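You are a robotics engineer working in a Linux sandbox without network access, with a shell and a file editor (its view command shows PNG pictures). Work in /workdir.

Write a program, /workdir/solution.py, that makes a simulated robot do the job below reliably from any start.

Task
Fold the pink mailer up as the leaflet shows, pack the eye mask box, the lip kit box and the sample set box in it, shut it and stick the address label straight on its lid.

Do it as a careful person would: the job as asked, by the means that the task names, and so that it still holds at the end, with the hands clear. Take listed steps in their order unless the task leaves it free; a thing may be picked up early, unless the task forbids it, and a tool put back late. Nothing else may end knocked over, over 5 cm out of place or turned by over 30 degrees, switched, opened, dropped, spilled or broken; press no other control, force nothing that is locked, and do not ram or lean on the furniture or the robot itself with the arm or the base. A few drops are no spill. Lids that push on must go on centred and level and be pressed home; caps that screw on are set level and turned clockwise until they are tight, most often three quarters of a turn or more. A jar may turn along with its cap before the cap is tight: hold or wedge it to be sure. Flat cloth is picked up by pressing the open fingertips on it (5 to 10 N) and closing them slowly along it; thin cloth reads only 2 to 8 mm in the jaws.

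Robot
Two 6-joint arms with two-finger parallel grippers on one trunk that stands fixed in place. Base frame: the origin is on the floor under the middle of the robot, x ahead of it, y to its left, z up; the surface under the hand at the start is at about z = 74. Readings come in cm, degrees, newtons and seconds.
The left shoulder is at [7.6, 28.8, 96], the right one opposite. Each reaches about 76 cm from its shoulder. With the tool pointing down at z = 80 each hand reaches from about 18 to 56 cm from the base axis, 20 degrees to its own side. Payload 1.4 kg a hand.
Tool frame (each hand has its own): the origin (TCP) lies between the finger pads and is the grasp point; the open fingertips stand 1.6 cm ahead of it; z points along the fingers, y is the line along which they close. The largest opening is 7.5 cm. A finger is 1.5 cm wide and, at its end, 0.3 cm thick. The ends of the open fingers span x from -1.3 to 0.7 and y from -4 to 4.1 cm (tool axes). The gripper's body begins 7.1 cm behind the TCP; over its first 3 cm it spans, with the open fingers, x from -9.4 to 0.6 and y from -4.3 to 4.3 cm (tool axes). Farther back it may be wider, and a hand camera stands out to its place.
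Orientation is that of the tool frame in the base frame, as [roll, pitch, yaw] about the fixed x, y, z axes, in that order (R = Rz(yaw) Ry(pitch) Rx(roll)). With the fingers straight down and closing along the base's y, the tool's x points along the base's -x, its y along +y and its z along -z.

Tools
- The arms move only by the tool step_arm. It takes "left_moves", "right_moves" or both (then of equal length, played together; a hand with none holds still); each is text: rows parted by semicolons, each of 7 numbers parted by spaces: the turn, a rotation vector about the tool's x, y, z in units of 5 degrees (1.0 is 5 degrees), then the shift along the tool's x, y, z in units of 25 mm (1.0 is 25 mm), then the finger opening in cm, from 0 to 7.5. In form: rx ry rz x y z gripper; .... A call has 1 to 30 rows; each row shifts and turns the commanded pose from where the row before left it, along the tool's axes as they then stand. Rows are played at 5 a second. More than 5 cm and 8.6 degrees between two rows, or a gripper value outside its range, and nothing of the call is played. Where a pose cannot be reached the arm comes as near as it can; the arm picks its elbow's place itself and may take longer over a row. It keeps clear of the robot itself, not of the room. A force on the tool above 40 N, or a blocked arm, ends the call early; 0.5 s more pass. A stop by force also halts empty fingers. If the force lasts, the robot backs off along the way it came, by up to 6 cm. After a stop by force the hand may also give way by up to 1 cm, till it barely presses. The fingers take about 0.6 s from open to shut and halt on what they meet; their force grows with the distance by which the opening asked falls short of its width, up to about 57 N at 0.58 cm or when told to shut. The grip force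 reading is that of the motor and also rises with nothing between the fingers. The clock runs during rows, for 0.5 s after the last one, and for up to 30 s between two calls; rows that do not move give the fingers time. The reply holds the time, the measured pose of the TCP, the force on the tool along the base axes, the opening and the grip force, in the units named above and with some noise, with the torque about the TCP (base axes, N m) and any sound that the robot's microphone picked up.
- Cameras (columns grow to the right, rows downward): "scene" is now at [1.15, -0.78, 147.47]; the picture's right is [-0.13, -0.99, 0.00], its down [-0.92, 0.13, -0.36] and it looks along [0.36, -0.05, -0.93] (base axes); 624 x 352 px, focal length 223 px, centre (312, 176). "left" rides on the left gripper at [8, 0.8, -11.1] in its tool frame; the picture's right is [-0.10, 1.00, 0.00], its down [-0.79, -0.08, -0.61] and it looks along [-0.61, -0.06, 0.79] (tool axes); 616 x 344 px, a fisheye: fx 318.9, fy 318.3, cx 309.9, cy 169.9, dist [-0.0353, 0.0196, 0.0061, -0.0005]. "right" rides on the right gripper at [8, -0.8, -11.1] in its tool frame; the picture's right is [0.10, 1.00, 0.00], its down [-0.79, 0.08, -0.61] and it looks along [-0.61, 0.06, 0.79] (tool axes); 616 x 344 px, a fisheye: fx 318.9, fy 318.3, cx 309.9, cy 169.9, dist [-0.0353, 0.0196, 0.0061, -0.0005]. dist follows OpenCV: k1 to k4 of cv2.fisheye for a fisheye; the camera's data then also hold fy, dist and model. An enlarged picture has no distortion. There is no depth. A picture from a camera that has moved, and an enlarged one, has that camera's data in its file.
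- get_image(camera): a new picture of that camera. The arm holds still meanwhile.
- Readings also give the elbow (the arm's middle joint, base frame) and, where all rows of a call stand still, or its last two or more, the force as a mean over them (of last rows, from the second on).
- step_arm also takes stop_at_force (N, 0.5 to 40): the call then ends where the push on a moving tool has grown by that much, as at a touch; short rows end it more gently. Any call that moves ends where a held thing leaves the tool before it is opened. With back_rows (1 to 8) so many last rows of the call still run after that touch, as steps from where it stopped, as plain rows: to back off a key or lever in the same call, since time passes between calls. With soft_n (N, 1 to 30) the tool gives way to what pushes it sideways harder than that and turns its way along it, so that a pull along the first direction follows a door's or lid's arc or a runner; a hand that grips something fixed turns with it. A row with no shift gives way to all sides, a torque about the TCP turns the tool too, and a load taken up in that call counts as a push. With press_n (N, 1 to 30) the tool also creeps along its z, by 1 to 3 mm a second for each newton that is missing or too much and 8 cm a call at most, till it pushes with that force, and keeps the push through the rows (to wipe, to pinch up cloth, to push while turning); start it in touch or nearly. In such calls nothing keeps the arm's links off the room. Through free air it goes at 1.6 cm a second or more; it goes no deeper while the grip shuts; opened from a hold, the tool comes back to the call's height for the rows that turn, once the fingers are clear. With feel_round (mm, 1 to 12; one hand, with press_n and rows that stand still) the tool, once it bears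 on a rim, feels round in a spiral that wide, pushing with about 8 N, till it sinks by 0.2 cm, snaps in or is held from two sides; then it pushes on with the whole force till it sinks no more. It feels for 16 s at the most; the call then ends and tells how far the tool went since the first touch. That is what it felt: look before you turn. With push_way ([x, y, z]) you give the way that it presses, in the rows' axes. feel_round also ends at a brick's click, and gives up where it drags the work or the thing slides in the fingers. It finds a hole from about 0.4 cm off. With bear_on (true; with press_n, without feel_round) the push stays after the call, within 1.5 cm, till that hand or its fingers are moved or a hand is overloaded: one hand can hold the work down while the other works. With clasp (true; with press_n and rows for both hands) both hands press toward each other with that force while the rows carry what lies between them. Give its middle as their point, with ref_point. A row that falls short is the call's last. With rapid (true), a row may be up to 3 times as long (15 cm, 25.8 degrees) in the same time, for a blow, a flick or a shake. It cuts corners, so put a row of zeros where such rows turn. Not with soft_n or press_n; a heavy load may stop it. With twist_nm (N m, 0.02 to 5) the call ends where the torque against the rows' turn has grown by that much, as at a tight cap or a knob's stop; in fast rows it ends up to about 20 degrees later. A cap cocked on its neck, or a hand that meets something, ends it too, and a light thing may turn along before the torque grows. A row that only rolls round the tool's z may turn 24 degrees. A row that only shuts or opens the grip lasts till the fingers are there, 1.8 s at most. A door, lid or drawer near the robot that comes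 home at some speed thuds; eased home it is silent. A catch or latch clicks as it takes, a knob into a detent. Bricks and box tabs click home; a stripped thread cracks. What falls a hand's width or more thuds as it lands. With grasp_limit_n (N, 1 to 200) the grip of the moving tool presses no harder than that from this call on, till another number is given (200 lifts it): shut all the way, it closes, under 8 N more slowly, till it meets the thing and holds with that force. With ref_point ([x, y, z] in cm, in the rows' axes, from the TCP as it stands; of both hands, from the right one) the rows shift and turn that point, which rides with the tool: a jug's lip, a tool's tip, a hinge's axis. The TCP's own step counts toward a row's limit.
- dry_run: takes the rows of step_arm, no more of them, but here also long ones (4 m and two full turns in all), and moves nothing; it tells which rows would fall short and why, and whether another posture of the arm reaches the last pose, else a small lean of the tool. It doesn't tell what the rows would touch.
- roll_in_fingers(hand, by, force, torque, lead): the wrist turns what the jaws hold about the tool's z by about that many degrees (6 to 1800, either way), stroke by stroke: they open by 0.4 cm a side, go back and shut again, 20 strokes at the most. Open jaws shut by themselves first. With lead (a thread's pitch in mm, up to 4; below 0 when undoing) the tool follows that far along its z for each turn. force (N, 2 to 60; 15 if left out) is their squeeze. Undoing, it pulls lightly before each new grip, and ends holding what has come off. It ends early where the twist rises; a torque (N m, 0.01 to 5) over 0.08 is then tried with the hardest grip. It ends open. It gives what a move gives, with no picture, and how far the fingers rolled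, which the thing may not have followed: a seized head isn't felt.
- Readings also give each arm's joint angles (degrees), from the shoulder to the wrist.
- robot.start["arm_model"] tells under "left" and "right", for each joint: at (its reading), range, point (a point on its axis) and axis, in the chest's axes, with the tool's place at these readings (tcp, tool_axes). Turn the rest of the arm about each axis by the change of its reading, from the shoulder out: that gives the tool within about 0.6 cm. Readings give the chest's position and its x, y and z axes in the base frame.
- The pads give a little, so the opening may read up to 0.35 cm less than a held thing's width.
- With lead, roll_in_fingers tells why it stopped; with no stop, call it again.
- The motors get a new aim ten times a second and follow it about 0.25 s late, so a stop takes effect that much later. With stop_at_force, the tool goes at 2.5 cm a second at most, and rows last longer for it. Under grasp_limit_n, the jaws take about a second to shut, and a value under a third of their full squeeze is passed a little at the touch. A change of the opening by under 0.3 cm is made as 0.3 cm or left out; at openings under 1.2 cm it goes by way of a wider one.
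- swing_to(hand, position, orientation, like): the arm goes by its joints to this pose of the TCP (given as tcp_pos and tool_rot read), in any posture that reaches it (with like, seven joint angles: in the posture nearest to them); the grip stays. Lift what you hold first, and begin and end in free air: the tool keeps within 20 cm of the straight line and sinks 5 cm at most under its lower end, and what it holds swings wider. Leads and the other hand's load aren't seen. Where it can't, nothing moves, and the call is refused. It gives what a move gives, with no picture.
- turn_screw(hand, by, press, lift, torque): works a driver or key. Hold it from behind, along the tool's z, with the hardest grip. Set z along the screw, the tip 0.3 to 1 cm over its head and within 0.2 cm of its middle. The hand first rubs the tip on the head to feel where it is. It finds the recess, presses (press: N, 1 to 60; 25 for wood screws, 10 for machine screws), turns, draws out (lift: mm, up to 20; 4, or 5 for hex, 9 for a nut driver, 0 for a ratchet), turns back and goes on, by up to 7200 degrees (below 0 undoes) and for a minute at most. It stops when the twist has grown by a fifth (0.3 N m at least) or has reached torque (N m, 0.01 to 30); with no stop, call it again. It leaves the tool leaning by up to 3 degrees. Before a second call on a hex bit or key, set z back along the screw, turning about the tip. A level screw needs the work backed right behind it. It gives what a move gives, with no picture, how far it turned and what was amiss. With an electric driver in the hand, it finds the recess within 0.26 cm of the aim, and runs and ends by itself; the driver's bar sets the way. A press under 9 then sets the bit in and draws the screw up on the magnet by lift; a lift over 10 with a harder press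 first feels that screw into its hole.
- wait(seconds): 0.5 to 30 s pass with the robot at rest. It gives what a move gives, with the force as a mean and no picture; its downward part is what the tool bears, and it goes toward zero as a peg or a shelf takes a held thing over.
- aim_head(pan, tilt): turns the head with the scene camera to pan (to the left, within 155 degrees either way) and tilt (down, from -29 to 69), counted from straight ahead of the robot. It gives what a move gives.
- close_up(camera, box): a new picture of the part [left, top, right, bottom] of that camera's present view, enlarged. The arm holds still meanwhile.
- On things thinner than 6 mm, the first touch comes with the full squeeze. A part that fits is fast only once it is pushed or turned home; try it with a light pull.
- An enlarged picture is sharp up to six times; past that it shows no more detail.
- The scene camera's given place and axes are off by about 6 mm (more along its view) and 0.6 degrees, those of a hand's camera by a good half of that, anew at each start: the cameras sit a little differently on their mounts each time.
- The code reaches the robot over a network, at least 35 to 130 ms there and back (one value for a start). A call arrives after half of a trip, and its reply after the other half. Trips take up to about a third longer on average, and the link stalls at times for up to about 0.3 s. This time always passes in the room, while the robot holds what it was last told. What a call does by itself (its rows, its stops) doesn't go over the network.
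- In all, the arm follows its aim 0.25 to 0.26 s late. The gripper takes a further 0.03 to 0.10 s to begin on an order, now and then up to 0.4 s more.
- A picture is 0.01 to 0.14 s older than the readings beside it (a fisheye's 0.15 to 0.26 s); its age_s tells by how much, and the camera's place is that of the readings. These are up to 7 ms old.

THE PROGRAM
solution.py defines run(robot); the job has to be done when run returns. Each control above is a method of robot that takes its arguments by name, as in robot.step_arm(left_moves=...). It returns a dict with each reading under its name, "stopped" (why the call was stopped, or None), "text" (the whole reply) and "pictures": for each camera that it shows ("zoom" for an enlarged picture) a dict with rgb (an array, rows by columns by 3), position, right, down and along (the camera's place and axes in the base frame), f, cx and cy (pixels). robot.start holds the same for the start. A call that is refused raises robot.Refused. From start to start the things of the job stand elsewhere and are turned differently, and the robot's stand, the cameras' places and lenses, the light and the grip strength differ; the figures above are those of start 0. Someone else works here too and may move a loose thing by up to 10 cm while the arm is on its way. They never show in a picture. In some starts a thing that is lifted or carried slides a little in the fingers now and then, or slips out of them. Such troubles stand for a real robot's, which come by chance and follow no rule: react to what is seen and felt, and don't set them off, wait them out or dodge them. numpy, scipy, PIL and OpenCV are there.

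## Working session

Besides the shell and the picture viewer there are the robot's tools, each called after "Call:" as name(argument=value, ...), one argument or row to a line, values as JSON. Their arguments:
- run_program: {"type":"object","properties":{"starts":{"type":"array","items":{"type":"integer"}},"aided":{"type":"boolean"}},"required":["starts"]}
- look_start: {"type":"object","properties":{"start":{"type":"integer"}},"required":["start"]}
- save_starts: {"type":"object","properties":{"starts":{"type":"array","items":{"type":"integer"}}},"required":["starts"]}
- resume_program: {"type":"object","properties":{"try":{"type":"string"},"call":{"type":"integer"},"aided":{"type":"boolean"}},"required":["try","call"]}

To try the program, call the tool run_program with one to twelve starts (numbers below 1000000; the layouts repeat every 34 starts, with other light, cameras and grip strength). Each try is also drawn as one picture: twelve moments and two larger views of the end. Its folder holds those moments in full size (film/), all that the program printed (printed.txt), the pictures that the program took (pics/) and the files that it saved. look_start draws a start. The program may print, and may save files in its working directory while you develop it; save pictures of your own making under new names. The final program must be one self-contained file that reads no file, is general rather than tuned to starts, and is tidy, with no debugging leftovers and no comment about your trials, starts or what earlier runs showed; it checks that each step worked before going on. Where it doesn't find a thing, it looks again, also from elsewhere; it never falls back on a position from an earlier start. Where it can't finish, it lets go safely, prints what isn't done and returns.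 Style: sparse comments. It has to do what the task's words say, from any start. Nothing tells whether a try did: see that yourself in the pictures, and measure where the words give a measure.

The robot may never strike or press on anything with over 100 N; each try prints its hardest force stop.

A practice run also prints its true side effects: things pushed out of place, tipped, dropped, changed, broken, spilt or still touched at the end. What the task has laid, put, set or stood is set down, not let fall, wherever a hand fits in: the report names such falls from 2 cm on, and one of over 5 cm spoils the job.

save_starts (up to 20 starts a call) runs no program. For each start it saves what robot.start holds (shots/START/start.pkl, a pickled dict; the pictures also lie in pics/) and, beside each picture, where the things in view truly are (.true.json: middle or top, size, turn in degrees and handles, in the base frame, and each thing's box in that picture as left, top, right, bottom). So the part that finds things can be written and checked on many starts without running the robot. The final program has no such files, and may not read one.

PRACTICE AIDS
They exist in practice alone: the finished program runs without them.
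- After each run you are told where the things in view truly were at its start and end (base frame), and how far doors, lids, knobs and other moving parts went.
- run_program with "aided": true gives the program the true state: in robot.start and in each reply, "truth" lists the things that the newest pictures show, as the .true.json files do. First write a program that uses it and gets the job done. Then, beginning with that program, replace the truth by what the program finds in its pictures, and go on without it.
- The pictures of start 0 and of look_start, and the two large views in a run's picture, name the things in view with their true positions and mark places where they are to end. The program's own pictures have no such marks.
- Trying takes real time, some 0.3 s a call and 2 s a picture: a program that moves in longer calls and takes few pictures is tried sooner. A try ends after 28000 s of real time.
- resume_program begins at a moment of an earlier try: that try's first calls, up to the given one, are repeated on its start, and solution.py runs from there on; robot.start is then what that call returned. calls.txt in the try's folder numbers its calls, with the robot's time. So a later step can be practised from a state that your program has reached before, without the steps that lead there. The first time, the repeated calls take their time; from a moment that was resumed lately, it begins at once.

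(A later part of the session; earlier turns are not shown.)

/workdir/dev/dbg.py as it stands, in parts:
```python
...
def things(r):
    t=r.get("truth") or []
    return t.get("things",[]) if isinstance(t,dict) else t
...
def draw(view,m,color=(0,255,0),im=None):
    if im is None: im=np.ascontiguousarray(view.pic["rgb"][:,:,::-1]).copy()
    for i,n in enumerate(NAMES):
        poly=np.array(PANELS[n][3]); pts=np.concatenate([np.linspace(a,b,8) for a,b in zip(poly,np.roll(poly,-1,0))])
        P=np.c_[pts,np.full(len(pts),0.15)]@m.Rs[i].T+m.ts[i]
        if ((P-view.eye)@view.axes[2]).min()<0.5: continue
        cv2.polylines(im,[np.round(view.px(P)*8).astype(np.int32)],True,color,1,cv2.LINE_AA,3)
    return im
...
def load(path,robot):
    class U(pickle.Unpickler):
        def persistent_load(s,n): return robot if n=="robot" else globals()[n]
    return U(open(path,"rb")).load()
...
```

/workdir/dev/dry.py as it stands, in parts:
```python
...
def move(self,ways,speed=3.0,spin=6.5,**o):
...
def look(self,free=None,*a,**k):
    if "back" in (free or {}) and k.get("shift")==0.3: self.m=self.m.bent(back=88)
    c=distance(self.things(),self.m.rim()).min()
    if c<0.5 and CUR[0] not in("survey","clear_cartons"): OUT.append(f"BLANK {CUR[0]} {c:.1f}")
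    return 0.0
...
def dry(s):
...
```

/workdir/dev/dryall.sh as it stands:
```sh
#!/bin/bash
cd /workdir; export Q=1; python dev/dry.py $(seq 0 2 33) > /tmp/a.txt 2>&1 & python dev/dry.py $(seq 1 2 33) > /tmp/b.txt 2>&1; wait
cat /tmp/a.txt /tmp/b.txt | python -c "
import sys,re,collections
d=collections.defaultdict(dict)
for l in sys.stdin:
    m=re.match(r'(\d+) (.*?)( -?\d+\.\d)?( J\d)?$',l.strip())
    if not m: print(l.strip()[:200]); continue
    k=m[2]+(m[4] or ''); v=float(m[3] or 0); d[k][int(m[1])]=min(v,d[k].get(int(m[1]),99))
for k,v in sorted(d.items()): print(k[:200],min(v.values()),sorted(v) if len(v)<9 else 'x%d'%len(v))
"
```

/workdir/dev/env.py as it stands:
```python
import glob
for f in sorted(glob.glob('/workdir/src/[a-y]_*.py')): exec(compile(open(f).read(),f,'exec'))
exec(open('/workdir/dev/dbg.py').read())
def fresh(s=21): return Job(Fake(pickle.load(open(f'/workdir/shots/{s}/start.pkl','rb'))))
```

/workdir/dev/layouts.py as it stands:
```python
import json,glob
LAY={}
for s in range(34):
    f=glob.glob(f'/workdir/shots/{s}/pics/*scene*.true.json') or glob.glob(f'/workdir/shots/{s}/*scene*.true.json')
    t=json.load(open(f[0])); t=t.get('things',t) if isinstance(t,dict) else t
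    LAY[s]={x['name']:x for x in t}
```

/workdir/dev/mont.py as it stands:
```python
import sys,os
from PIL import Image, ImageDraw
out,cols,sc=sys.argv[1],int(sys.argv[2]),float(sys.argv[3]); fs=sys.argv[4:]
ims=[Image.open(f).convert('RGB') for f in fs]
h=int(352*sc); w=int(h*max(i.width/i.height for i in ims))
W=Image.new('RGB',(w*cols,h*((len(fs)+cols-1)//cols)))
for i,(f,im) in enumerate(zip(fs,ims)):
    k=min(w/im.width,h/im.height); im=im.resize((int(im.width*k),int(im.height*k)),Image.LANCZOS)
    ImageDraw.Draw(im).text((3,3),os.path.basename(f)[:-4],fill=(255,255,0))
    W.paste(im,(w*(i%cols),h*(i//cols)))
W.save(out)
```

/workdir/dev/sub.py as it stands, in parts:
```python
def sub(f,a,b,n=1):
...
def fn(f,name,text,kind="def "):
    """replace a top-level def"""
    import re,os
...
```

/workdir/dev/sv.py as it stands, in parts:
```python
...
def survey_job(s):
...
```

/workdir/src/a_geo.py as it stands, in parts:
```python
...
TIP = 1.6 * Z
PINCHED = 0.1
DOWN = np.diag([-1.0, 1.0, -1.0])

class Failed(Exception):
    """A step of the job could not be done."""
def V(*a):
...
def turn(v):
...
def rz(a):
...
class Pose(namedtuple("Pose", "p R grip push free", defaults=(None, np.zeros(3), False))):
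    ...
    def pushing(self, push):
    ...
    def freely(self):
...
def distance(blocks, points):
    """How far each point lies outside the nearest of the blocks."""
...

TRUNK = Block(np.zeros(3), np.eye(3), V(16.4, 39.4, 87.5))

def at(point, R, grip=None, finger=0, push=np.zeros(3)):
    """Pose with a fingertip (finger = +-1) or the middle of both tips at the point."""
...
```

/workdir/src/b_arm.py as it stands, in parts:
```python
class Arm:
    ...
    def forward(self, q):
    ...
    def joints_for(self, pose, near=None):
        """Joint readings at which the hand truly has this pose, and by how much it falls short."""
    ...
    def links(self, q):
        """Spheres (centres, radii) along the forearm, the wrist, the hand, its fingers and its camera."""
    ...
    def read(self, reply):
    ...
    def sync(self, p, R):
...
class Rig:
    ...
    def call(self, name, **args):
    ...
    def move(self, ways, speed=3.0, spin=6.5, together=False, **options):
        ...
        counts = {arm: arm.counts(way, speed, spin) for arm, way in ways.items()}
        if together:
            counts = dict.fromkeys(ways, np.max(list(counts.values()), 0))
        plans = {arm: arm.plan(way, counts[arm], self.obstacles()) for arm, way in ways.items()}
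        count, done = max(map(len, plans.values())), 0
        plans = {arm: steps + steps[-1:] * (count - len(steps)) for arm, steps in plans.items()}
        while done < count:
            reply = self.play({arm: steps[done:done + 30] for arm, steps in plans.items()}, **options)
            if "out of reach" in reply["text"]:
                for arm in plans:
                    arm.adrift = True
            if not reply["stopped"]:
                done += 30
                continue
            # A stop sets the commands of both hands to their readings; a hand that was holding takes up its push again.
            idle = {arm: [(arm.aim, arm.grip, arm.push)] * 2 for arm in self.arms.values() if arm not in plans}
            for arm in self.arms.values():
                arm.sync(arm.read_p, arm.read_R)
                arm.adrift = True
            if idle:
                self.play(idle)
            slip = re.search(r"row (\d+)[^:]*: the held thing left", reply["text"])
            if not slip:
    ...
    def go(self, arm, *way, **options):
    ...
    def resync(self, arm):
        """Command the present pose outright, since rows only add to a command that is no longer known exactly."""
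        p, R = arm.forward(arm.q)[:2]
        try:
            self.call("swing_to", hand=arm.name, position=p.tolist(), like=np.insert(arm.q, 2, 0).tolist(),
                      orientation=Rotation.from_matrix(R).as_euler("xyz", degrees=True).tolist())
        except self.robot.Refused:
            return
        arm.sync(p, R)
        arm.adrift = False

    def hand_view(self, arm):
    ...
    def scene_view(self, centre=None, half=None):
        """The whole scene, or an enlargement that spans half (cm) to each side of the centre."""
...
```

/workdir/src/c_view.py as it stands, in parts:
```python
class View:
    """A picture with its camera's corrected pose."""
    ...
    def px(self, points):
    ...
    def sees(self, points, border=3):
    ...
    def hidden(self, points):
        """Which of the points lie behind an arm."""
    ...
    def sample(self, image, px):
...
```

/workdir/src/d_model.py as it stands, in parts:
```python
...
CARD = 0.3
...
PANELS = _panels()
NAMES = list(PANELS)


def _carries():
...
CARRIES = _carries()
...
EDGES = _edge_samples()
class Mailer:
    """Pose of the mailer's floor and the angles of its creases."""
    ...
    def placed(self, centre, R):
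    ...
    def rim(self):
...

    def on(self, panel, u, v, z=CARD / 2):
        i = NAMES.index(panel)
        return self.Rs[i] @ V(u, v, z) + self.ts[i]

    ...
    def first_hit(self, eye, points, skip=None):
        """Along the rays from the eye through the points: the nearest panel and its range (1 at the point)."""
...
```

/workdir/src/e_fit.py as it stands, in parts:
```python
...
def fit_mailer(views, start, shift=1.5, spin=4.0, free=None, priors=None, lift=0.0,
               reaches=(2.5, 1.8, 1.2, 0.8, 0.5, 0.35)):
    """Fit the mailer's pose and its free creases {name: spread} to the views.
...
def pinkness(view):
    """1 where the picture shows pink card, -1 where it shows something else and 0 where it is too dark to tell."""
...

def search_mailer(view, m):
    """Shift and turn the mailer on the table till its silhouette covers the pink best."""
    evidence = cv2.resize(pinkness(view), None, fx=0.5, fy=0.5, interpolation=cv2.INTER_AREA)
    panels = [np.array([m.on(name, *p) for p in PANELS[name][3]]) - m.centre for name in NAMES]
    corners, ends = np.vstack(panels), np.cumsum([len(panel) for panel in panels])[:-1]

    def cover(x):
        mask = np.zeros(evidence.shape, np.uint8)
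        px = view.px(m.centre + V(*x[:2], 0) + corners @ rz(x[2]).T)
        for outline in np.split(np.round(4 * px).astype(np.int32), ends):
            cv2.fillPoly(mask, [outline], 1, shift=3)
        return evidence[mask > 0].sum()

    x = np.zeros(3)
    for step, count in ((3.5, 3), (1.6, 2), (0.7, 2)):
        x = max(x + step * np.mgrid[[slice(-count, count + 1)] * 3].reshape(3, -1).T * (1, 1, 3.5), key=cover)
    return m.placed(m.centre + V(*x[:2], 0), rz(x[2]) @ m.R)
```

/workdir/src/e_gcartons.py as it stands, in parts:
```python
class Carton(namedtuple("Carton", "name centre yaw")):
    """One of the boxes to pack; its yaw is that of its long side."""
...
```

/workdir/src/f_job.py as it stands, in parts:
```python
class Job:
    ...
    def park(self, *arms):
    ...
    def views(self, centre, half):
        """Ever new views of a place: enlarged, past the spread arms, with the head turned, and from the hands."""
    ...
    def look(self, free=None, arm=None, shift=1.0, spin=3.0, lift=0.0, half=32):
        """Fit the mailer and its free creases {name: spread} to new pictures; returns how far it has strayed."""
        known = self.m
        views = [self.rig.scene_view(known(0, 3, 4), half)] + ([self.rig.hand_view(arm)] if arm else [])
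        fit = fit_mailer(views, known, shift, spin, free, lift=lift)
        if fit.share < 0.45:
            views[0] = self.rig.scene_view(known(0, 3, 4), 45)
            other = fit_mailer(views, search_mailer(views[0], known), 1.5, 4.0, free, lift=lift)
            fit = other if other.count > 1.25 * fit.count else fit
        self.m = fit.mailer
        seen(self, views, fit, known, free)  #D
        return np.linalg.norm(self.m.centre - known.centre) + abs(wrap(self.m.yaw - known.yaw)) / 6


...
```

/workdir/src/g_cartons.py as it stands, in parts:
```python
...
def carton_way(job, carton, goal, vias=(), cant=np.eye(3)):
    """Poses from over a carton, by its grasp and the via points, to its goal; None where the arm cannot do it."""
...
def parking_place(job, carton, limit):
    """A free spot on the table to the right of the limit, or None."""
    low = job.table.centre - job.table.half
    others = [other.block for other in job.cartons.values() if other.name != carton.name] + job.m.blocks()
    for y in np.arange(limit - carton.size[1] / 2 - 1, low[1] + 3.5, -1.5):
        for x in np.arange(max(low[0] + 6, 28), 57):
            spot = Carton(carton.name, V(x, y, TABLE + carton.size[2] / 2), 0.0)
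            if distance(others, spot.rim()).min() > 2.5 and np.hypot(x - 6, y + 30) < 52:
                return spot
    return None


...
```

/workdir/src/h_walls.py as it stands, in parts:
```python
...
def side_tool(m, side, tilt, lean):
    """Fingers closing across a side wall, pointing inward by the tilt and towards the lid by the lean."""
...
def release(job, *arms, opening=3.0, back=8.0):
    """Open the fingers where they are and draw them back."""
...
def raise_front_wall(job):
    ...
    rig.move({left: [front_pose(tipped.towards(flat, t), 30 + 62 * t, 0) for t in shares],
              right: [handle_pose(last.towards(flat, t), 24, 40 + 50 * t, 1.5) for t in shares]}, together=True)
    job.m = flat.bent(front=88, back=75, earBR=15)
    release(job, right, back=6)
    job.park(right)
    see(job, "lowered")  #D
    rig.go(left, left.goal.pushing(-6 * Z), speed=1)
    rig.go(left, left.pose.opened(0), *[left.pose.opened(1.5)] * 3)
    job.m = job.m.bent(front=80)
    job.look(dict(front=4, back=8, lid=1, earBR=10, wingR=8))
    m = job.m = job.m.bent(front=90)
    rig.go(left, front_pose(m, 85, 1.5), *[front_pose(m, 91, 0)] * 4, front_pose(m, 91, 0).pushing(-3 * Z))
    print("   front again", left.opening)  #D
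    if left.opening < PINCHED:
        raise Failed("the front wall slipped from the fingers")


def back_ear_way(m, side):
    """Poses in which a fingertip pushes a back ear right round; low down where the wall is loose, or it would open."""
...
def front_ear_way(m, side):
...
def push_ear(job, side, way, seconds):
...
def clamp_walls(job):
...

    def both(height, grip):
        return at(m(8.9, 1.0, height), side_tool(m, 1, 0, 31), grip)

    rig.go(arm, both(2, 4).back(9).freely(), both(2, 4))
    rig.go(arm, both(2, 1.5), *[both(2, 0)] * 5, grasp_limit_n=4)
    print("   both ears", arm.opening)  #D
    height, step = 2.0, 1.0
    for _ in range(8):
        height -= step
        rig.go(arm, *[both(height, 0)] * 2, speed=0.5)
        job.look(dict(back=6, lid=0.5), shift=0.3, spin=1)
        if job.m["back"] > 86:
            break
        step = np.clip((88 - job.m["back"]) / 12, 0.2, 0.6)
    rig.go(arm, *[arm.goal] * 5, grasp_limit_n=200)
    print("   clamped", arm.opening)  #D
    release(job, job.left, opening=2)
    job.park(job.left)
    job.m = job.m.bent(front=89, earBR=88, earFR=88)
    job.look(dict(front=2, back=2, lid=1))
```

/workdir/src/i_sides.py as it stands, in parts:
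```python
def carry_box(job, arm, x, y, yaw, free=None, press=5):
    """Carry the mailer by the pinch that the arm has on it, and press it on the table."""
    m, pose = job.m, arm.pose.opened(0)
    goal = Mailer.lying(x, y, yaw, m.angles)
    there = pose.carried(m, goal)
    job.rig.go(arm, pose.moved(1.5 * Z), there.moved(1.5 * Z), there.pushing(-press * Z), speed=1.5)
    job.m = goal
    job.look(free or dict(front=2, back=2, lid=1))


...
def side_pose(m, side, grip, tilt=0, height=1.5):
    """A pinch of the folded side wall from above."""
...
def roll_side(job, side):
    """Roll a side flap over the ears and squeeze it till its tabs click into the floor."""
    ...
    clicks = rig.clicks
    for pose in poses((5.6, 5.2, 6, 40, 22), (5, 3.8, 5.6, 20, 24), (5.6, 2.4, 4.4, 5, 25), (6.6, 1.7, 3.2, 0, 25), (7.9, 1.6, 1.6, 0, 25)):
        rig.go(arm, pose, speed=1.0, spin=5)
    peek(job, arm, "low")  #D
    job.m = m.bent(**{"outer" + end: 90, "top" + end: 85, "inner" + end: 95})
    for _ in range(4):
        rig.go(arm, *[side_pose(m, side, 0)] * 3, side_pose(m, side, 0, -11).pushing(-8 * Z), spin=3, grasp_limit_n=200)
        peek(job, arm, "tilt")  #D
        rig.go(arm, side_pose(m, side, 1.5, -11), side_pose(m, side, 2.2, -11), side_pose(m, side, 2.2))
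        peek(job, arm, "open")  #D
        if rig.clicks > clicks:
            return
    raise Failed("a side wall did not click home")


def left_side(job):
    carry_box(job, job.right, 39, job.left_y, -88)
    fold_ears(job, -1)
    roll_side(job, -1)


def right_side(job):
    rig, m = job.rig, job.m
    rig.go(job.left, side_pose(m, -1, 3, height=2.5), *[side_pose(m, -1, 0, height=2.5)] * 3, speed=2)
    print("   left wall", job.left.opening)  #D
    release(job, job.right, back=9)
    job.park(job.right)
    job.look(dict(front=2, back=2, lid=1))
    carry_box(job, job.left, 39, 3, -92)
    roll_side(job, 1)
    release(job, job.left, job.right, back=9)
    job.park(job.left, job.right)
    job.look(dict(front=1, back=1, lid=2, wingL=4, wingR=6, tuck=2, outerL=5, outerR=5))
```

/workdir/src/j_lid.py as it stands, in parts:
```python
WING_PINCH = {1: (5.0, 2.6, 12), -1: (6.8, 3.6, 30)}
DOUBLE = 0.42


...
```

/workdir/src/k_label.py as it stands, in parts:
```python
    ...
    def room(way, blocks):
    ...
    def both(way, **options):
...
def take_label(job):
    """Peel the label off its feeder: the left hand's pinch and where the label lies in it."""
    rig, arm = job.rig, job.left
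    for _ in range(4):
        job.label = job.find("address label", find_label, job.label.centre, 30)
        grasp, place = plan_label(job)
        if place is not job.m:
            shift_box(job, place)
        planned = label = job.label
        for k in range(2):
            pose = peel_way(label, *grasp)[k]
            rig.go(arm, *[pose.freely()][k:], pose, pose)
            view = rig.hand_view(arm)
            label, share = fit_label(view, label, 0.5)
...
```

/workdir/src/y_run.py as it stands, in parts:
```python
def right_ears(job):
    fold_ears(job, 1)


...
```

```bash
cd /workdir; cat > dev/t.py <<'E'
exec(open('/workdir/dev/env.py').read())
job=load('/workdir/runs/085_start4/right_side.pkl',None)[0]; R=job.right; m=job.m
c=Carton("lip kit box",V(28.05,-43.92,74.85),0); goal=Carton(c.name,V(*m(0,0.3)[:2],77),m.yaw)
way=carton_way(job,c,goal,[m(23, -2, 3.5), m(18, -1, 9), m(0, -0.2, 9)], turn(6 * m.R[:, 0]))
q=R.joints_for(way[1])[0]; print(q,way[1].R[:,2],R.room(q)); p,Rm=R.forward(q)[:2]; print(p,p+Rm@V(8.5,0,-12)); print(R.links(q)[0][::3])
E
python dev/t.py; head -c 1500 dev/body.py
```

```text
[-34.35  18.66 141.82   5.67  77.98 -29.78] [ 0.26  0.   -0.97] 2.8425923613866075
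[ 28.51 -43.77  75.6 ] [ 16.71 -43.73  84.37]
[[ 14.63 -35.88 121.02]
 [ 20.34 -39.79 110.47]
 [ 26.05 -43.69  99.93]
 [ 27.6  -44.75  97.85]
 [ 29.91 -46.33  94.73]
 [ 26.98 -44.67  92.78]
 [ 28.73 -44.51  88.41]
 [ 29.81 -44.15  81.27]
 [ 29.41 -43.93  77.67]
 [ 29.01 -43.7   74.08]
 [ 21.68 -44.13  87.38]
 [ 17.95 -43.83  85.12]]
exec(open('/workdir/dev/env.py').read())
import re,collections
data=pickle.load(open('runs/032_start4/body.pkl','rb'))
job=restore(Fake(None),"/workdir/runs/021_start4/cal.pkl"); Rt=job.right
print(data[3][1][:500])
rows=[]
for way,text in data:
    k=re.search(r"short: row ([\d, ]+) \(",text)
    if not k: continue
    first=int(k[1].split(",")[0]); 
    why=re.search(r"row (\d+): ([a-z' ]+)",text)
    if first==1 or "body" not in why[2]: continue
    i=first-1; p=(way[i][0]+way[i-1][0])/2; q,miss=Rt.inverse(p,way[i][1],None,1.0)
    if miss>0.1: continue
    rows.append((*Rt.forward(q)[:3],first,int(why[1]),q))
print(len(rows),np.mean([r[3]==r[4] for r in rows]))
im=np.full((700,1400,3),255,np.uint8)
def px(x,z,o): return (int(o+x*20),int(700-(z-72)*20))
for p,R,pts,_,_,q in rows:
    for P,col in ((p+R@V(8.5,.8,-12),(0,0,255)),(pts[3],(255,0,0)),(pts[4],(255,200,0)),(p+R@V(-4.4,0,-14),(0,160,0)),(p+R@TIP,(0,0,0))):
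        cv2.circle(im,px(P[0],P[2],0),3,col,-1); cv2.circle(im,(int(700+P[0]*20),int(100-P[1]*12)),3,col,-1)
for x in range(0,35,5): cv2.line(im,(x*20,0),(x*20,700),(200,200,200)); cv2.putText(im,str(x),(x*20,690),0,.5,(0,0,0)); cv2.line(im,(700+x*20,0),(700+x*20,700),(200,200,200))
for z in range(75,106,5): cv2.line(im,px(0,z,0),px(35,z,0),(200,200,200)); cv2.putText(im,str(z),px(0,z,0),0,.5,(0,0,0))
cv2.imwrite('m1.png',im)

from scipy.optimize import least_squares
def spheres(p,R,pts,x):
    T=lambda *v:p+R@V(*v)
    caps=[(pts[2],pts[3],6),(pts[3],pts[4],4.7
```

```bash
cd /workdir && python - <<'E'
exec(open('/workdir/dev/sub.py').read())
sub('a_','V(16.4, 39.4, 87.5)','V(16.4, 58, 87.5)')
fn('e_fit','search_mailer','''
class Silhouette:
    """Rates a mailer by the pink that it covers (cm2) and by the corrugated cut edges that it runs along (cm)."""

    def __init__(self, view, m):
        self.view, depth = view, np.linalg.norm(m.centre - view.eye)
        evidence = cv2.resize(pinkness(view), None, fx=0.5, fy=0.5, interpolation=cv2.INTER_AREA)
        rays = view.rays(np.stack(np.meshgrid(*[np.arange(0, n, 8) + 4 for n in view.size]), -1))
        behind = cv2.resize(np.uint8(view.hidden(view.eye + 1.2 * depth * rays)), evidence.shape[::-1])
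        self.evidence = np.where((behind > 0) & (evidence < 0), 0, evidence) * (2 * depth / view.pic["f"]) ** 2
        grey, kernel = np.log(view.pic["rgb"].mean(-1, dtype=np.float32) + 20), np.ones((5, 5), np.uint8)
        dashes = [cv2.dilate(cv2.morphologyEx(grey, op, kernel), kernel[:3, :3]) for op in (cv2.MORPH_TOPHAT, cv2.MORPH_BLACKHAT)]
        self.dashes = cv2.GaussianBlur(np.clip(np.minimum(*dashes) / 0.15 - 0.4, 0, 1), (0, 0), 1.2)

    def cover(self, outlines):
        mask = np.zeros(self.evidence.shape, np.uint8)
        for outline in np.split(np.round(4 * self.view.px(outlines)).astype(np.int32), CORNERS[1:-1]):
            cv2.fillPoly(mask, [outline], 1, shift=3)
        return self.evidence[mask > 0].sum()

    def cuts(self, m, crease):
        edges = EDGES[(EDGES[:, 5] < 0) & CARRIES[NAMES.index(crease), EDGES[:, 0].astype(int)]]
        k, eye = edges[:, 0].astype(int), self.view.eye
        points = np.einsum("nij,nj->ni", m.Rs[k], np.c_[edges[:, 1:3], np.full(len(k), CARD / 2)]) + m.ts[k]
        facing = (np.einsum("nij,nj->ni", m.Rs[k, :, :2], edges[:, 3:5]) * (eye - points)).sum(1) > 15
        shown = facing & self.view.sees(points) & (m.first_hit(eye, points, k)[1] > 0.995)
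        return 0.6 * self.view.sample(self.dashes, self.view.px(points)[None])[0] @ shown

    def best_angle(self, m, crease, spread):
        """The mailer with that crease at its likeliest angle."""
        def score(change):
            bent = m.bent(**{crease: m[crease] + change})
            return 0.3 * self.cover(bent.outlines()) + 2 * self.cuts(bent, crease) - 0.4 * (change / spread) ** 2

        return m.bent(**{crease: m[crease] + max(np.linspace(-3.5, 3.5, 29) * spread, key=score)})

    def best_place(self, m):
        """The mailer shifted and turned on the table till it covers the pink best."""
        corners, x = m.outlines() - m.centre, np.zeros(3)
        for step, count in ((3.5, 3), (1.6, 2), (0.7, 2)):
            x = max(x + step * np.mgrid[[slice(-count, count + 1)] * 3].reshape(3, -1).T * (1, 1, 3.5),
                    key=lambda x: self.cover(m.centre + V(*x[:2], 0) + corners @ rz(x[2]).T))
        return m.placed(m.centre + V(*x[:2], 0), rz(x[2]) @ m.R)
''')
sub('d_','NAMES = list(PANELS)\n','NAMES = list(PANELS)\nCORNERS = np.cumsum([0] + [len(panel[3]) for panel in PANELS.values()])\n')
sub('d_','''    def on(self, panel''','''    def outlines(self):
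        """The corners of all panels, panel after panel."""
        return np.vstack([np.array(PANELS[name][3]) @ R.T[:2] + t + CARD / 2 * R[:, 2] for name, R, t in zip(NAMES, self.Rs, self.ts)])

    def on(self, panel''')
sub('f_','''        fit = fit_mailer(views, known, shift, spin, free, lift=lift)
        if fit.share < 0.45:
            views[0] = self.rig.scene_view(known(0, 3, 4), 45)
            other = fit_mailer(views, search_mailer(views[0], known), 1.5, 4.0, free, lift=lift)
''','''        fit = fit_creases(views, known, shift, spin, free or {}, lift)
        if fit.share < 0.45:
            views[0] = self.rig.scene_view(known(0, 3, 4), 45)
            other = fit_creases(views, Silhouette(views[0], known).best_place(known), 1.5, 4.0, free or {}, lift)
''')
open('/workdir/src/e_fit.py','a').write('''def fit_creases(views, m, shift, spin, free, lift):
    """Fit the mailer, and again from where a scan in the first view puts its looser creases."""
    fit = fit_mailer(views, m, shift, spin, free, lift=lift)
    loose = [name for name in NAMES if free.get(name, 0) >= 4]
    if not loose:
        return fit
    silhouette, m = Silhouette(views[0], m), Mailer(fit.mailer.R, fit.mailer.t, m.angles)
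    for name in loose:
        m = silhouette.best_angle(m, name, free[name])
    return fit_mailer(views, m, shift, spin, {name: min(spread, 3) for name, spread in free.items()}, lift=lift, reaches=(1.2, 0.8, 0.5, 0.35))


''')
E
cat > dev/t.py <<'E'
exec(open('/workdir/dev/env.py').read())
def pic(run,n):
    f=glob.glob(f'/workdir/runs/{run}/pics/{n:03d}_*.png')[0]; d=json.load(open(f[:-4]+'.json')); d['rgb']=cv2.imread(f)[:,:,::-1].copy(); return d
print({k:v for k,v in pic('085_start4',112).items() if k!='rgb'})
ims=[]
B=dict(front=90,earBR=90,earFR=88)
for run,n,ck,pose,ang,free,tr in (('085_start4',112,'right_ears',None,dict(back=81),dict(back=6,lid=.5),'back 92'),
   ('085_start4',185,'right_side',None,dict(back=80),dict(front=1, back=5, lid=2, wingL=4, wingR=6, tuck=2),'back 91 wingR -12'),
   ('085_start7',101,'right_ears',None,dict(back=64,earBR=90,earFR=88,wingR=0),dict(front=2,back=5,lid=1,wingR=5,earBR=8,earFR=8),'back 59 earBR 74 earFR 96 wingR -11'),
   ('085_start4',101,'right_ears',None,dict(back=64,earBR=80,earFR=88,wingR=0),dict(front=2,back=5,lid=1,wingR=5,earBR=8,earFR=8),'back 72 earBR 90 earFR 96'),
   ('085_start7',88,'raise_front_wall',None,dict(front=80,back=75,earBR=15),dict(front=8,back=8,lid=1,earBR=10,wingR=8),'front 60 back 75'),
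   ('085_start7',142,'left_side',None,dict(outerL=0,topL=0,innerL=0,earBL=85,earFL=80),dict(front=2,back=5,lid=1,wingR=5,earBL=8,earFL=8),'back 84 earBL 95 earFL 91'),
   ('085_start4',142,'left_side',None,dict(back=85,outerL=0,topL=0,innerL=0,earBL=90,earFL=80),dict(front=2,back=5,lid=1,wingR=5,earBL=8,earFL=8),'back 92 earBL 85 earFL 92')):
    job=load(f'/workdir/runs/{run}/{ck}.pkl',None)[0]; v=View(pic(run,n),job.rig); t0=time.time()
    if n==142 or n==185: v.arms=v.arms[:0]
    fit=fit_creases([v],job.m.bent(**ang),1,3,free,0); print(n,tr,'|',{k:round(fit.mailer[k]) for k in free},round(fit.share,2),fit.count,round(time.time()-t0,1))
    ims.append(draw(v,fit.mailer))
    if n==101 and run[-1]=='7': S=Silhouette(v,job.m); D=cv2.cvtColor(np.uint8(255*S.dashes),cv2.COLOR_GRAY2BGR)
ims=[cv2.resize(i,(624,352)) for i in ims+[D]]
cv2.imwrite('m1.png',np.vstack([np.hstack(ims[i:i+2]) for i in (2,4,6)]))
E
python dev/t.py
```

```text
Traceback (most recent call last):
  File "/workdir/dev/t.py", line 4, in <module>
    print({k:v for k,v in pic('085_start4',112).items() if k!='rgb'})
                          ~~~^^^^^^^^^^^^^^^^^^
  File "/workdir/dev/t.py", line 3, in pic
    f=glob.glob(f'/workdir/runs/{run}/pics/{n:03d}_*.png')[0]; d=json.load(open(f[:-4]+'.json')); d['rgb']=cv2.imread(f)[:,:,::-1].copy(); return d
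      ~~~~~~~~~~~~~~~~~~~~~~~~~~~~~~~~~~~~~~~~~~~~~~~~~~~~^^^
IndexError: list index out of range
```

View /workdir/m1.png

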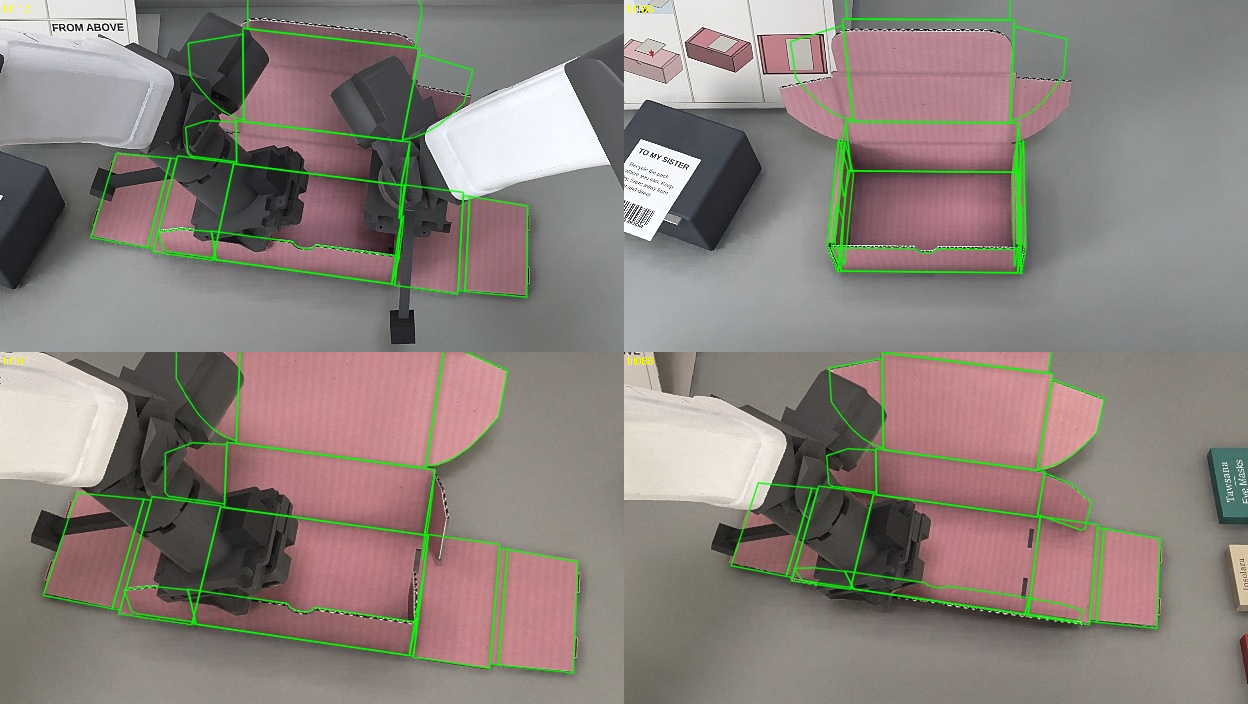

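```bash
cd /workdir && ls runs/085_start4/pics/*.png | xargs -n1 basename | tr '\n' ' '; echo; cat runs/085_start4/pics/009_zoom.json | head -c 600; du -sh runs/085_start4 runs; df -h /workdir | tail -1
```

```text
000_left.png 000_right.png 000_scene.png 003_scene.png 004_zoom.png 005_zoom.png 006_zoom.png 007_zoom.png 008_zoom.png 009_zoom.png 010_scene.png 011_zoom.png 014_right.png 016_right.png 019_right.png 024_left.png 026_left.png 029_left.png 031_zoom.png 034_right.png 043_right.png 045_right.png 055_right.png 058_right.png 067_right.png 070_zoom.png 074_zoom.png 075_right.png 081_right.png 090_zoom.png 095_zoom.png 100_zoom.png 108_zoom.png 111_zoom.png 116_zoom.png 122_zoom.png 127_zoom.png 130_zoom.png 132_zoom.png 137_zoom.png 139_zoom.png 141_zoom.png 143_zoom.png 145_zoom.png 147_zoom.png 150_zoom.png 152_zoom.png 156_zoom.png 158_zoom.png 162_zoom.png 168_zoom.png 172_zoom.png 177_zoom.png 179_left.png 185_left.png 188_left.png 190_left.png 195_zoom.png 197_zoom.png 202_zoom.png 204_right.png 210_right.png 212_right.png 214_right.png 219_zoom.png 221_zoom.png 222_zoom.png 224_right.png 232_right.png 235_zoom.png 236_zoom.png 238_right.png 246_right.png 250_zoom.png 251_zoom.png 253_right.png 261_right.png 264_zoom.png 
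{"position": [2.1, -0.0, 148.21], "right": [-0.0001, -1.0, 0.0], "down": [-0.8833, 0.0001, -0.4689], "along": [0.4689, 0.0, -0.8833], "f": 585.9, "cx": 265.9, "cy": 172.4, "age_s": 0.096}39M	runs/085_start4
914M	runs
/dev/vda        252G  2.5G   79G   4% /
```

```bash
cd /workdir && cat >> dev/env.py <<'E'
def picfile(run,n):
    calls=[int(l.split()[0]) for l in open(f'/workdir/runs/{run}/calls.txt') if l.split()[-1] in('get_image','close_up')]
    fs=[f for f in sorted(glob.glob(f'/workdir/runs/{run}/pics/*.png')) if '/000_' not in f]
    return dict(zip(calls[::-1],fs[::-1]))[n]
def pic(run,n):
    f=picfile(run,n); d=json.load(open(f[:-4]+'.json')); d['rgb']=cv2.imread(f)[:,:,::-1].copy(); return d
E
cat > dev/p.py <<'E'
# python dev/p.py run cols scale call... -> m1.png
import sys,os
exec(open('/workdir/dev/env.py').read())
run=sys.argv[1]; os.system(f"cd /workdir; python dev/mont.py m1.png {sys.argv[2]} {sys.argv[3]} "+" ".join(f"runs/{run}/fit{int(n[1:]):03d}.jpg" if n[0]=='f' else picfile(run,int(n)) for n in sys.argv[4:]))
E
sed -i '2,4d' dev/t.py; python dev/t.py
```

```text
112 back 92 | {'back': 91, 'lid': 0} 0.57 121 0.2
185 back 91 wingR -12 | {'front': 88, 'back': 91, 'lid': -1, 'wingL': 1, 'wingR': -10, 'tuck': 0} 0.8 165 0.2
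101 back 59 earBR 74 earFR 96 wingR -11 | {'front': 90, 'back': 58, 'lid': 0, 'wingR': -2, 'earBR': 75, 'earFR': 96} 0.76 129 0.2
101 back 72 earBR 90 earFR 96 | {'front': 90, 'back': 72, 'lid': 0, 'wingR': -7, 'earBR': 92, 'earFR': 96} 0.8 139 0.2
88 front 60 back 75 | {'front': 64, 'back': 72, 'lid': 0, 'earBR': 19, 'wingR': -8} 0.58 99 0.1
142 back 84 earBL 95 earFL 91 | {'front': 89, 'back': 83, 'lid': -1, 'wingR': -11, 'earBL': 95, 'earFL': 92} 0.6 137 0.1
142 back 92 earBL 85 earFL 92 | {'front': 89, 'back': 92, 'lid': 0, 'wingR': -11, 'earBL': 88, 'earFL': 94} 0.62 150 0.1
```

View /workdir/m1.png

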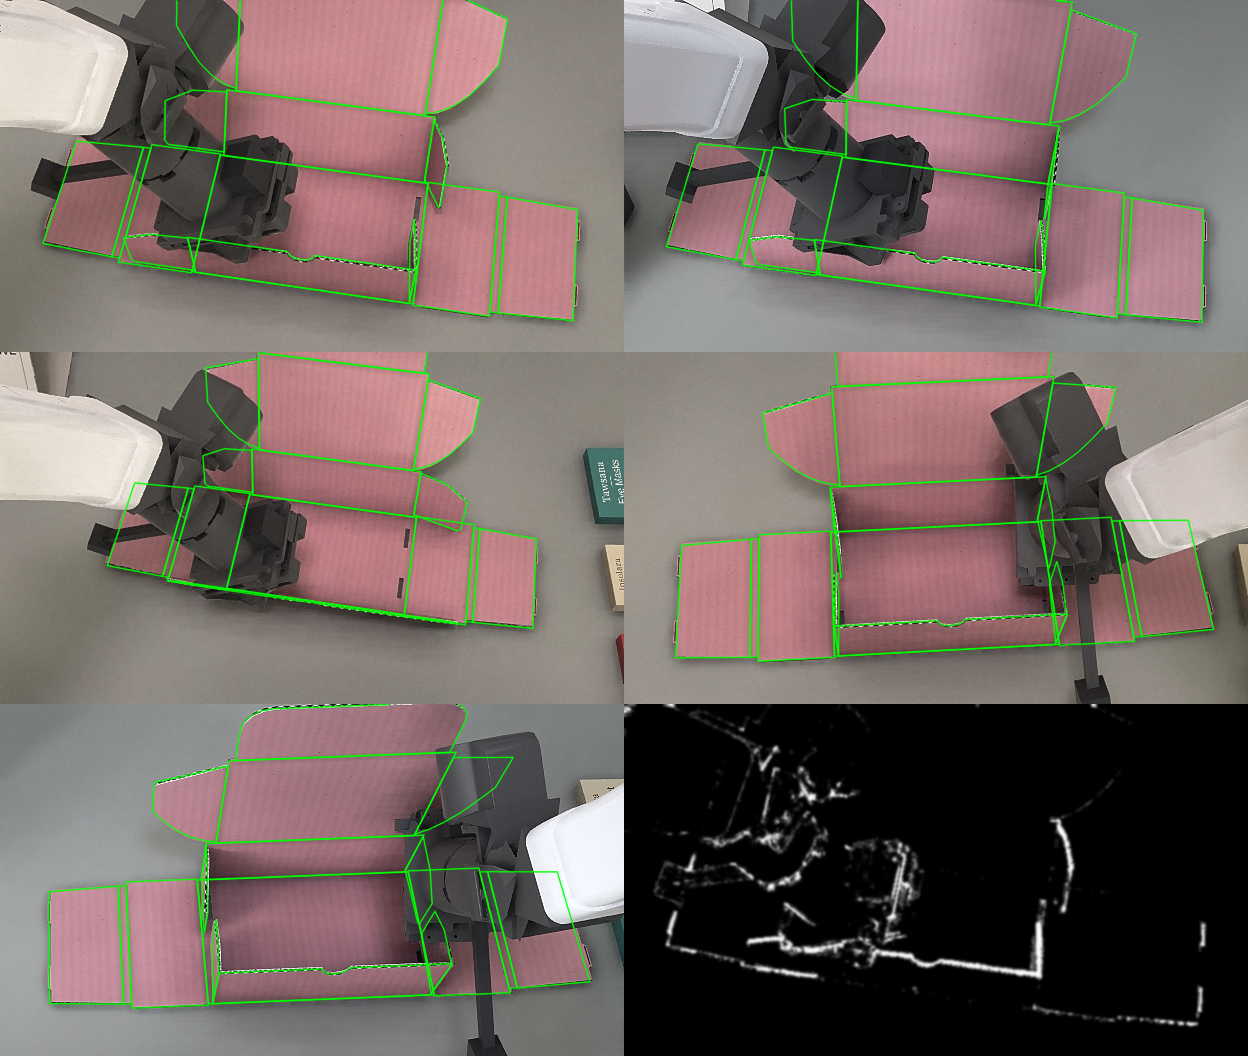

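```bash
cd /workdir
python - <<'E'
exec(open('/workdir/dev/sub.py').read())
sub('b_','''            if "out of reach" in reply["text"]:
                for arm in plans:
                    arm.adrift = True
            if not reply["stopped"]:
                done += 30
                continue
''','''            short = re.search(r"out of reach[^:]*: row (\\d+)", reply["text"])
            if not reply["stopped"]:
                for arm in plans if short else ():
                    self.resync(arm)
                done += int(short[1]) if short else 30
                continue
''')
sub('b_','''        p, R = arm.forward(arm.q)[:2]
        try:
            self.call("swing_to", hand=arm.name, position=p.tolist(), like=np.insert(arm.q, 2, 0).tolist(),
                      orientation=Rotation.from_matrix(R).as_euler("xyz", degrees=True).tolist())
        except self.robot.Refused:
            return
        arm.sync(p, R)
        arm.adrift = False
''','''        p, R = arm.forward(arm.q)[:2]
        arm.sync(p, R)
        try:
            self.call("swing_to", hand=arm.name, position=p.tolist(), like=np.insert(arm.q, 2, 0).tolist(),
                      orientation=Rotation.from_matrix(R).as_euler("xyz", degrees=True).tolist())
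            arm.adrift = False
        except self.robot.Refused:
            arm.adrift = True
''')
sub('f_','self.rig.scene_view(known(0, 3, 4), half)','self.rig.scene_view(middle, half)')
sub('f_','self.rig.scene_view(known(0, 3, 4), 45)','self.rig.scene_view(middle, 45)')
sub('f_','        known = self.m\n','        known, middle = self.m, self.m.rim().mean(0)\n')
fn('h_','fold_ears','''
def fold_ears(job, side, enough=80):
    back, front = "earB" + "LR"[side > 0], "earF" + "LR"[side > 0]
    for seconds in (1, 12, 20):
        if min(job.m[back], job.m[front]) >= enough:
            return
        if job.m[back] < enough:
            loose = job.m["back"] < 82
            push_ear(job, side, back_ear_way(job.m, side), seconds + 9 * loose)
            job.m = job.m.bent(back=64 if loose else job.m["back"], **{back: 84})
        if job.m[front] < enough:
            push_ear(job, side, front_ear_way(job.m, side), seconds)
            job.m = job.m.bent(**{front: 88})
        job.park(job.arm(side))
        job.look({"front": 2, "back": 5, "lid": 1, "wingR": 5, back: 12, front: 12}, half=28)
    if min(job.m[back], job.m[front]) < enough - 8:
        raise Failed("an ear does not stay folded")
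''')
sub('i_','    fold_ears(job, 1)\n','    fold_ears(job, 1, 70)\n')
sub('h_','''    def both(height, grip):
        return at(m(8.9, 1.0, height), side_tool(m, 1, 0, 31), grip)

    rig.go(arm, both(2, 4).back(9).freely(), both(2, 4))
    rig.go(arm, both(2, 1.5), *[both(2, 0)] * 5, grasp_limit_n=4)
    print("   both ears", arm.opening)  #D
    height, step = 2.0, 1.0
    for _ in range(8):
        height -= step
        rig.go(arm, *[both(height, 0)] * 2, speed=0.5)
        job.look(dict(back=6, lid=0.5), shift=0.3, spin=1)
        if job.m["back"] > 86:
            break
        step = np.clip((88 - job.m["back"]) / 12, 0.2, 0.6)
''','''    def both(drag, grip):
        return at(m(8.9, 1.2 - 0.3 * drag, 2.5 - drag), side_tool(m, 1, 0, 36), grip)

    rig.go(arm, both(0, 4.5).back(9).freely(), both(0, 4.5))
    rig.go(arm, both(0, 1.5), *[both(0, 0)] * 5, grasp_limit_n=4)
    print("   both ears", arm.opening)  #D
    drag = 0.5
    while job.m["back"] < 85.5 and drag < 2.6:
        drag += np.clip((88 - job.m["back"]) / 16, 0.25, 0.6)
        rig.go(arm, *[both(drag, 0)] * 2, speed=0.5)
        job.look(dict(back=5, lid=0.5), shift=0.3, spin=1)
''')
sub('h_','''    print("   clamped", arm.opening)  #D
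''','''    print("   clamped", arm.opening, drag)  #D
    if arm.opening < PINCHED or job.m["back"] < 81:
        raise Failed("the back wall could not be set upright")
''')
sub('i_','''    for _ in range(4):
        rig.go(arm, *[side_pose(m, side, 0)] * 3, side_pose(m, side, 0, -11).pushing(-8 * Z), spin=3, grasp_limit_n=200)
''','''    aside = at(hold.p + hold.R @ TIP, turn(-5 * side * m.R[:, 1]) @ hold.R, 0, push=hold.push)
    for _ in range(4):
        rig.go(arm, *[side_pose(m, side, 0)] * 3, grasp_limit_n=200)
        rig.move({arm: [side_pose(m, side, 0, -11).pushing(-9 * Z)], holder: [aside]}, spin=3, together=True)
''')
sub('i_','''        rig.go(arm, side_pose(m, side, 1.5, -11), side_pose(m, side, 2.2, -11), side_pose(m, side, 2.2))
''','''        rig.go(arm, side_pose(m, side, 1.5, -11), side_pose(m, side, 2.2, -11))
        rig.move({arm: [side_pose(m, side, 2.2)], holder: [hold]}, together=True)
''')
fn('i_','right_side','''
def right_side(job):
    rig, m = job.rig, job.m
    rig.go(job.left, side_pose(m, -1, 3, height=2.5), *[side_pose(m, -1, 0, height=2.5)] * 3, speed=2)
    print("   left wall", job.left.opening)  #D
    if not DOUBLE < job.left.opening < 1.4:
        raise Failed("the left wall was missed")
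    release(job, job.right, back=9)
    job.park(job.right)
    job.look(dict(front=2, back=4, lid=1))
    carry_box(job, job.left, 39, 3, -92, dict(front=2, back=4, lid=1, earBR=8, earFR=8))
    fold_ears(job, 1)
    roll_side(job, 1)
    release(job, job.left, job.right, back=9)
    job.park(job.left, job.right)
    job.look(dict(front=1, back=4, lid=2, wingL=4, wingR=6, tuck=2))
''')
sub('j_','DOUBLE = 0.42\n','')
sub('a_','PINCHED = 0.1\n','PINCHED, DOUBLE = 0.1, 0.42\n')
sub('i_','free or dict(front=2, back=2, lid=1)','free or dict(front=2, back=4, lid=1)')
sub('h_','job.look(dict(front=2, back=2, lid=1))','job.look(dict(front=2, back=4, lid=1))')
sub('h_','''    job.m = job.m.bent(front=80)
    job.look(dict(front=4, back=8,''','''    job.m = job.m.bent(front=68)
    job.look(dict(front=8, back=8,''')
sub('g_cartons','max(low[0] + 6, 28)','max(low[0] + 6, 30)')
s=open('/workdir/dev/dry.py').read()
s=s.replace('''    c=distance(self.things()''','''    if CUR[0]=="right_side" and (free or {}).get("earBR")==8: self.m=self.m.bent(earBR=70,earFR=70)
    c=distance(self.things()''')
open('/workdir/dev/dry.py','w').write(s)
E
dev/dryall.sh
```

```text
FAILED stick_label Failed('the label is out of reach') stick_label:128 take_label:88 plan_label:65 0.0 [0, 12]
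GAP roll_side:49 0.2 x34
GAP roll_side:51 0.2 x34
GAP stick_label:145 1.0 [4, 26, 33]
HIT fold_wing:54 l leaflet 0.7 [5]
HIT fold_wings:74 r mailer 0.1 x19
HIT pack:115 r mailer 0.1 x30
HIT shove:49 l leaflet 0.5 [32]
RAKE eye mask box [ 25.1 -34.1] 0.0 [28]
RAKE lip kit box [ 61.9 -13.1] 0.0 [17]
RAKE sample set box [ 66.7 -17.3] 0.0 [2]
ROOM move_carton:79 r 0.2 [2, 27]
ROOM push_ear:219 l 0.6 x34
ROOM push_ear:219 r 0.5 [4, 18]Traceback (most recent call last):
  File "<stdin>", line 53, in <module>
  File "<string>", line 3, in sub
AssertionError: ('/workdir/src/i_sides.py', '    fold_ears(job, 1)\n')
```

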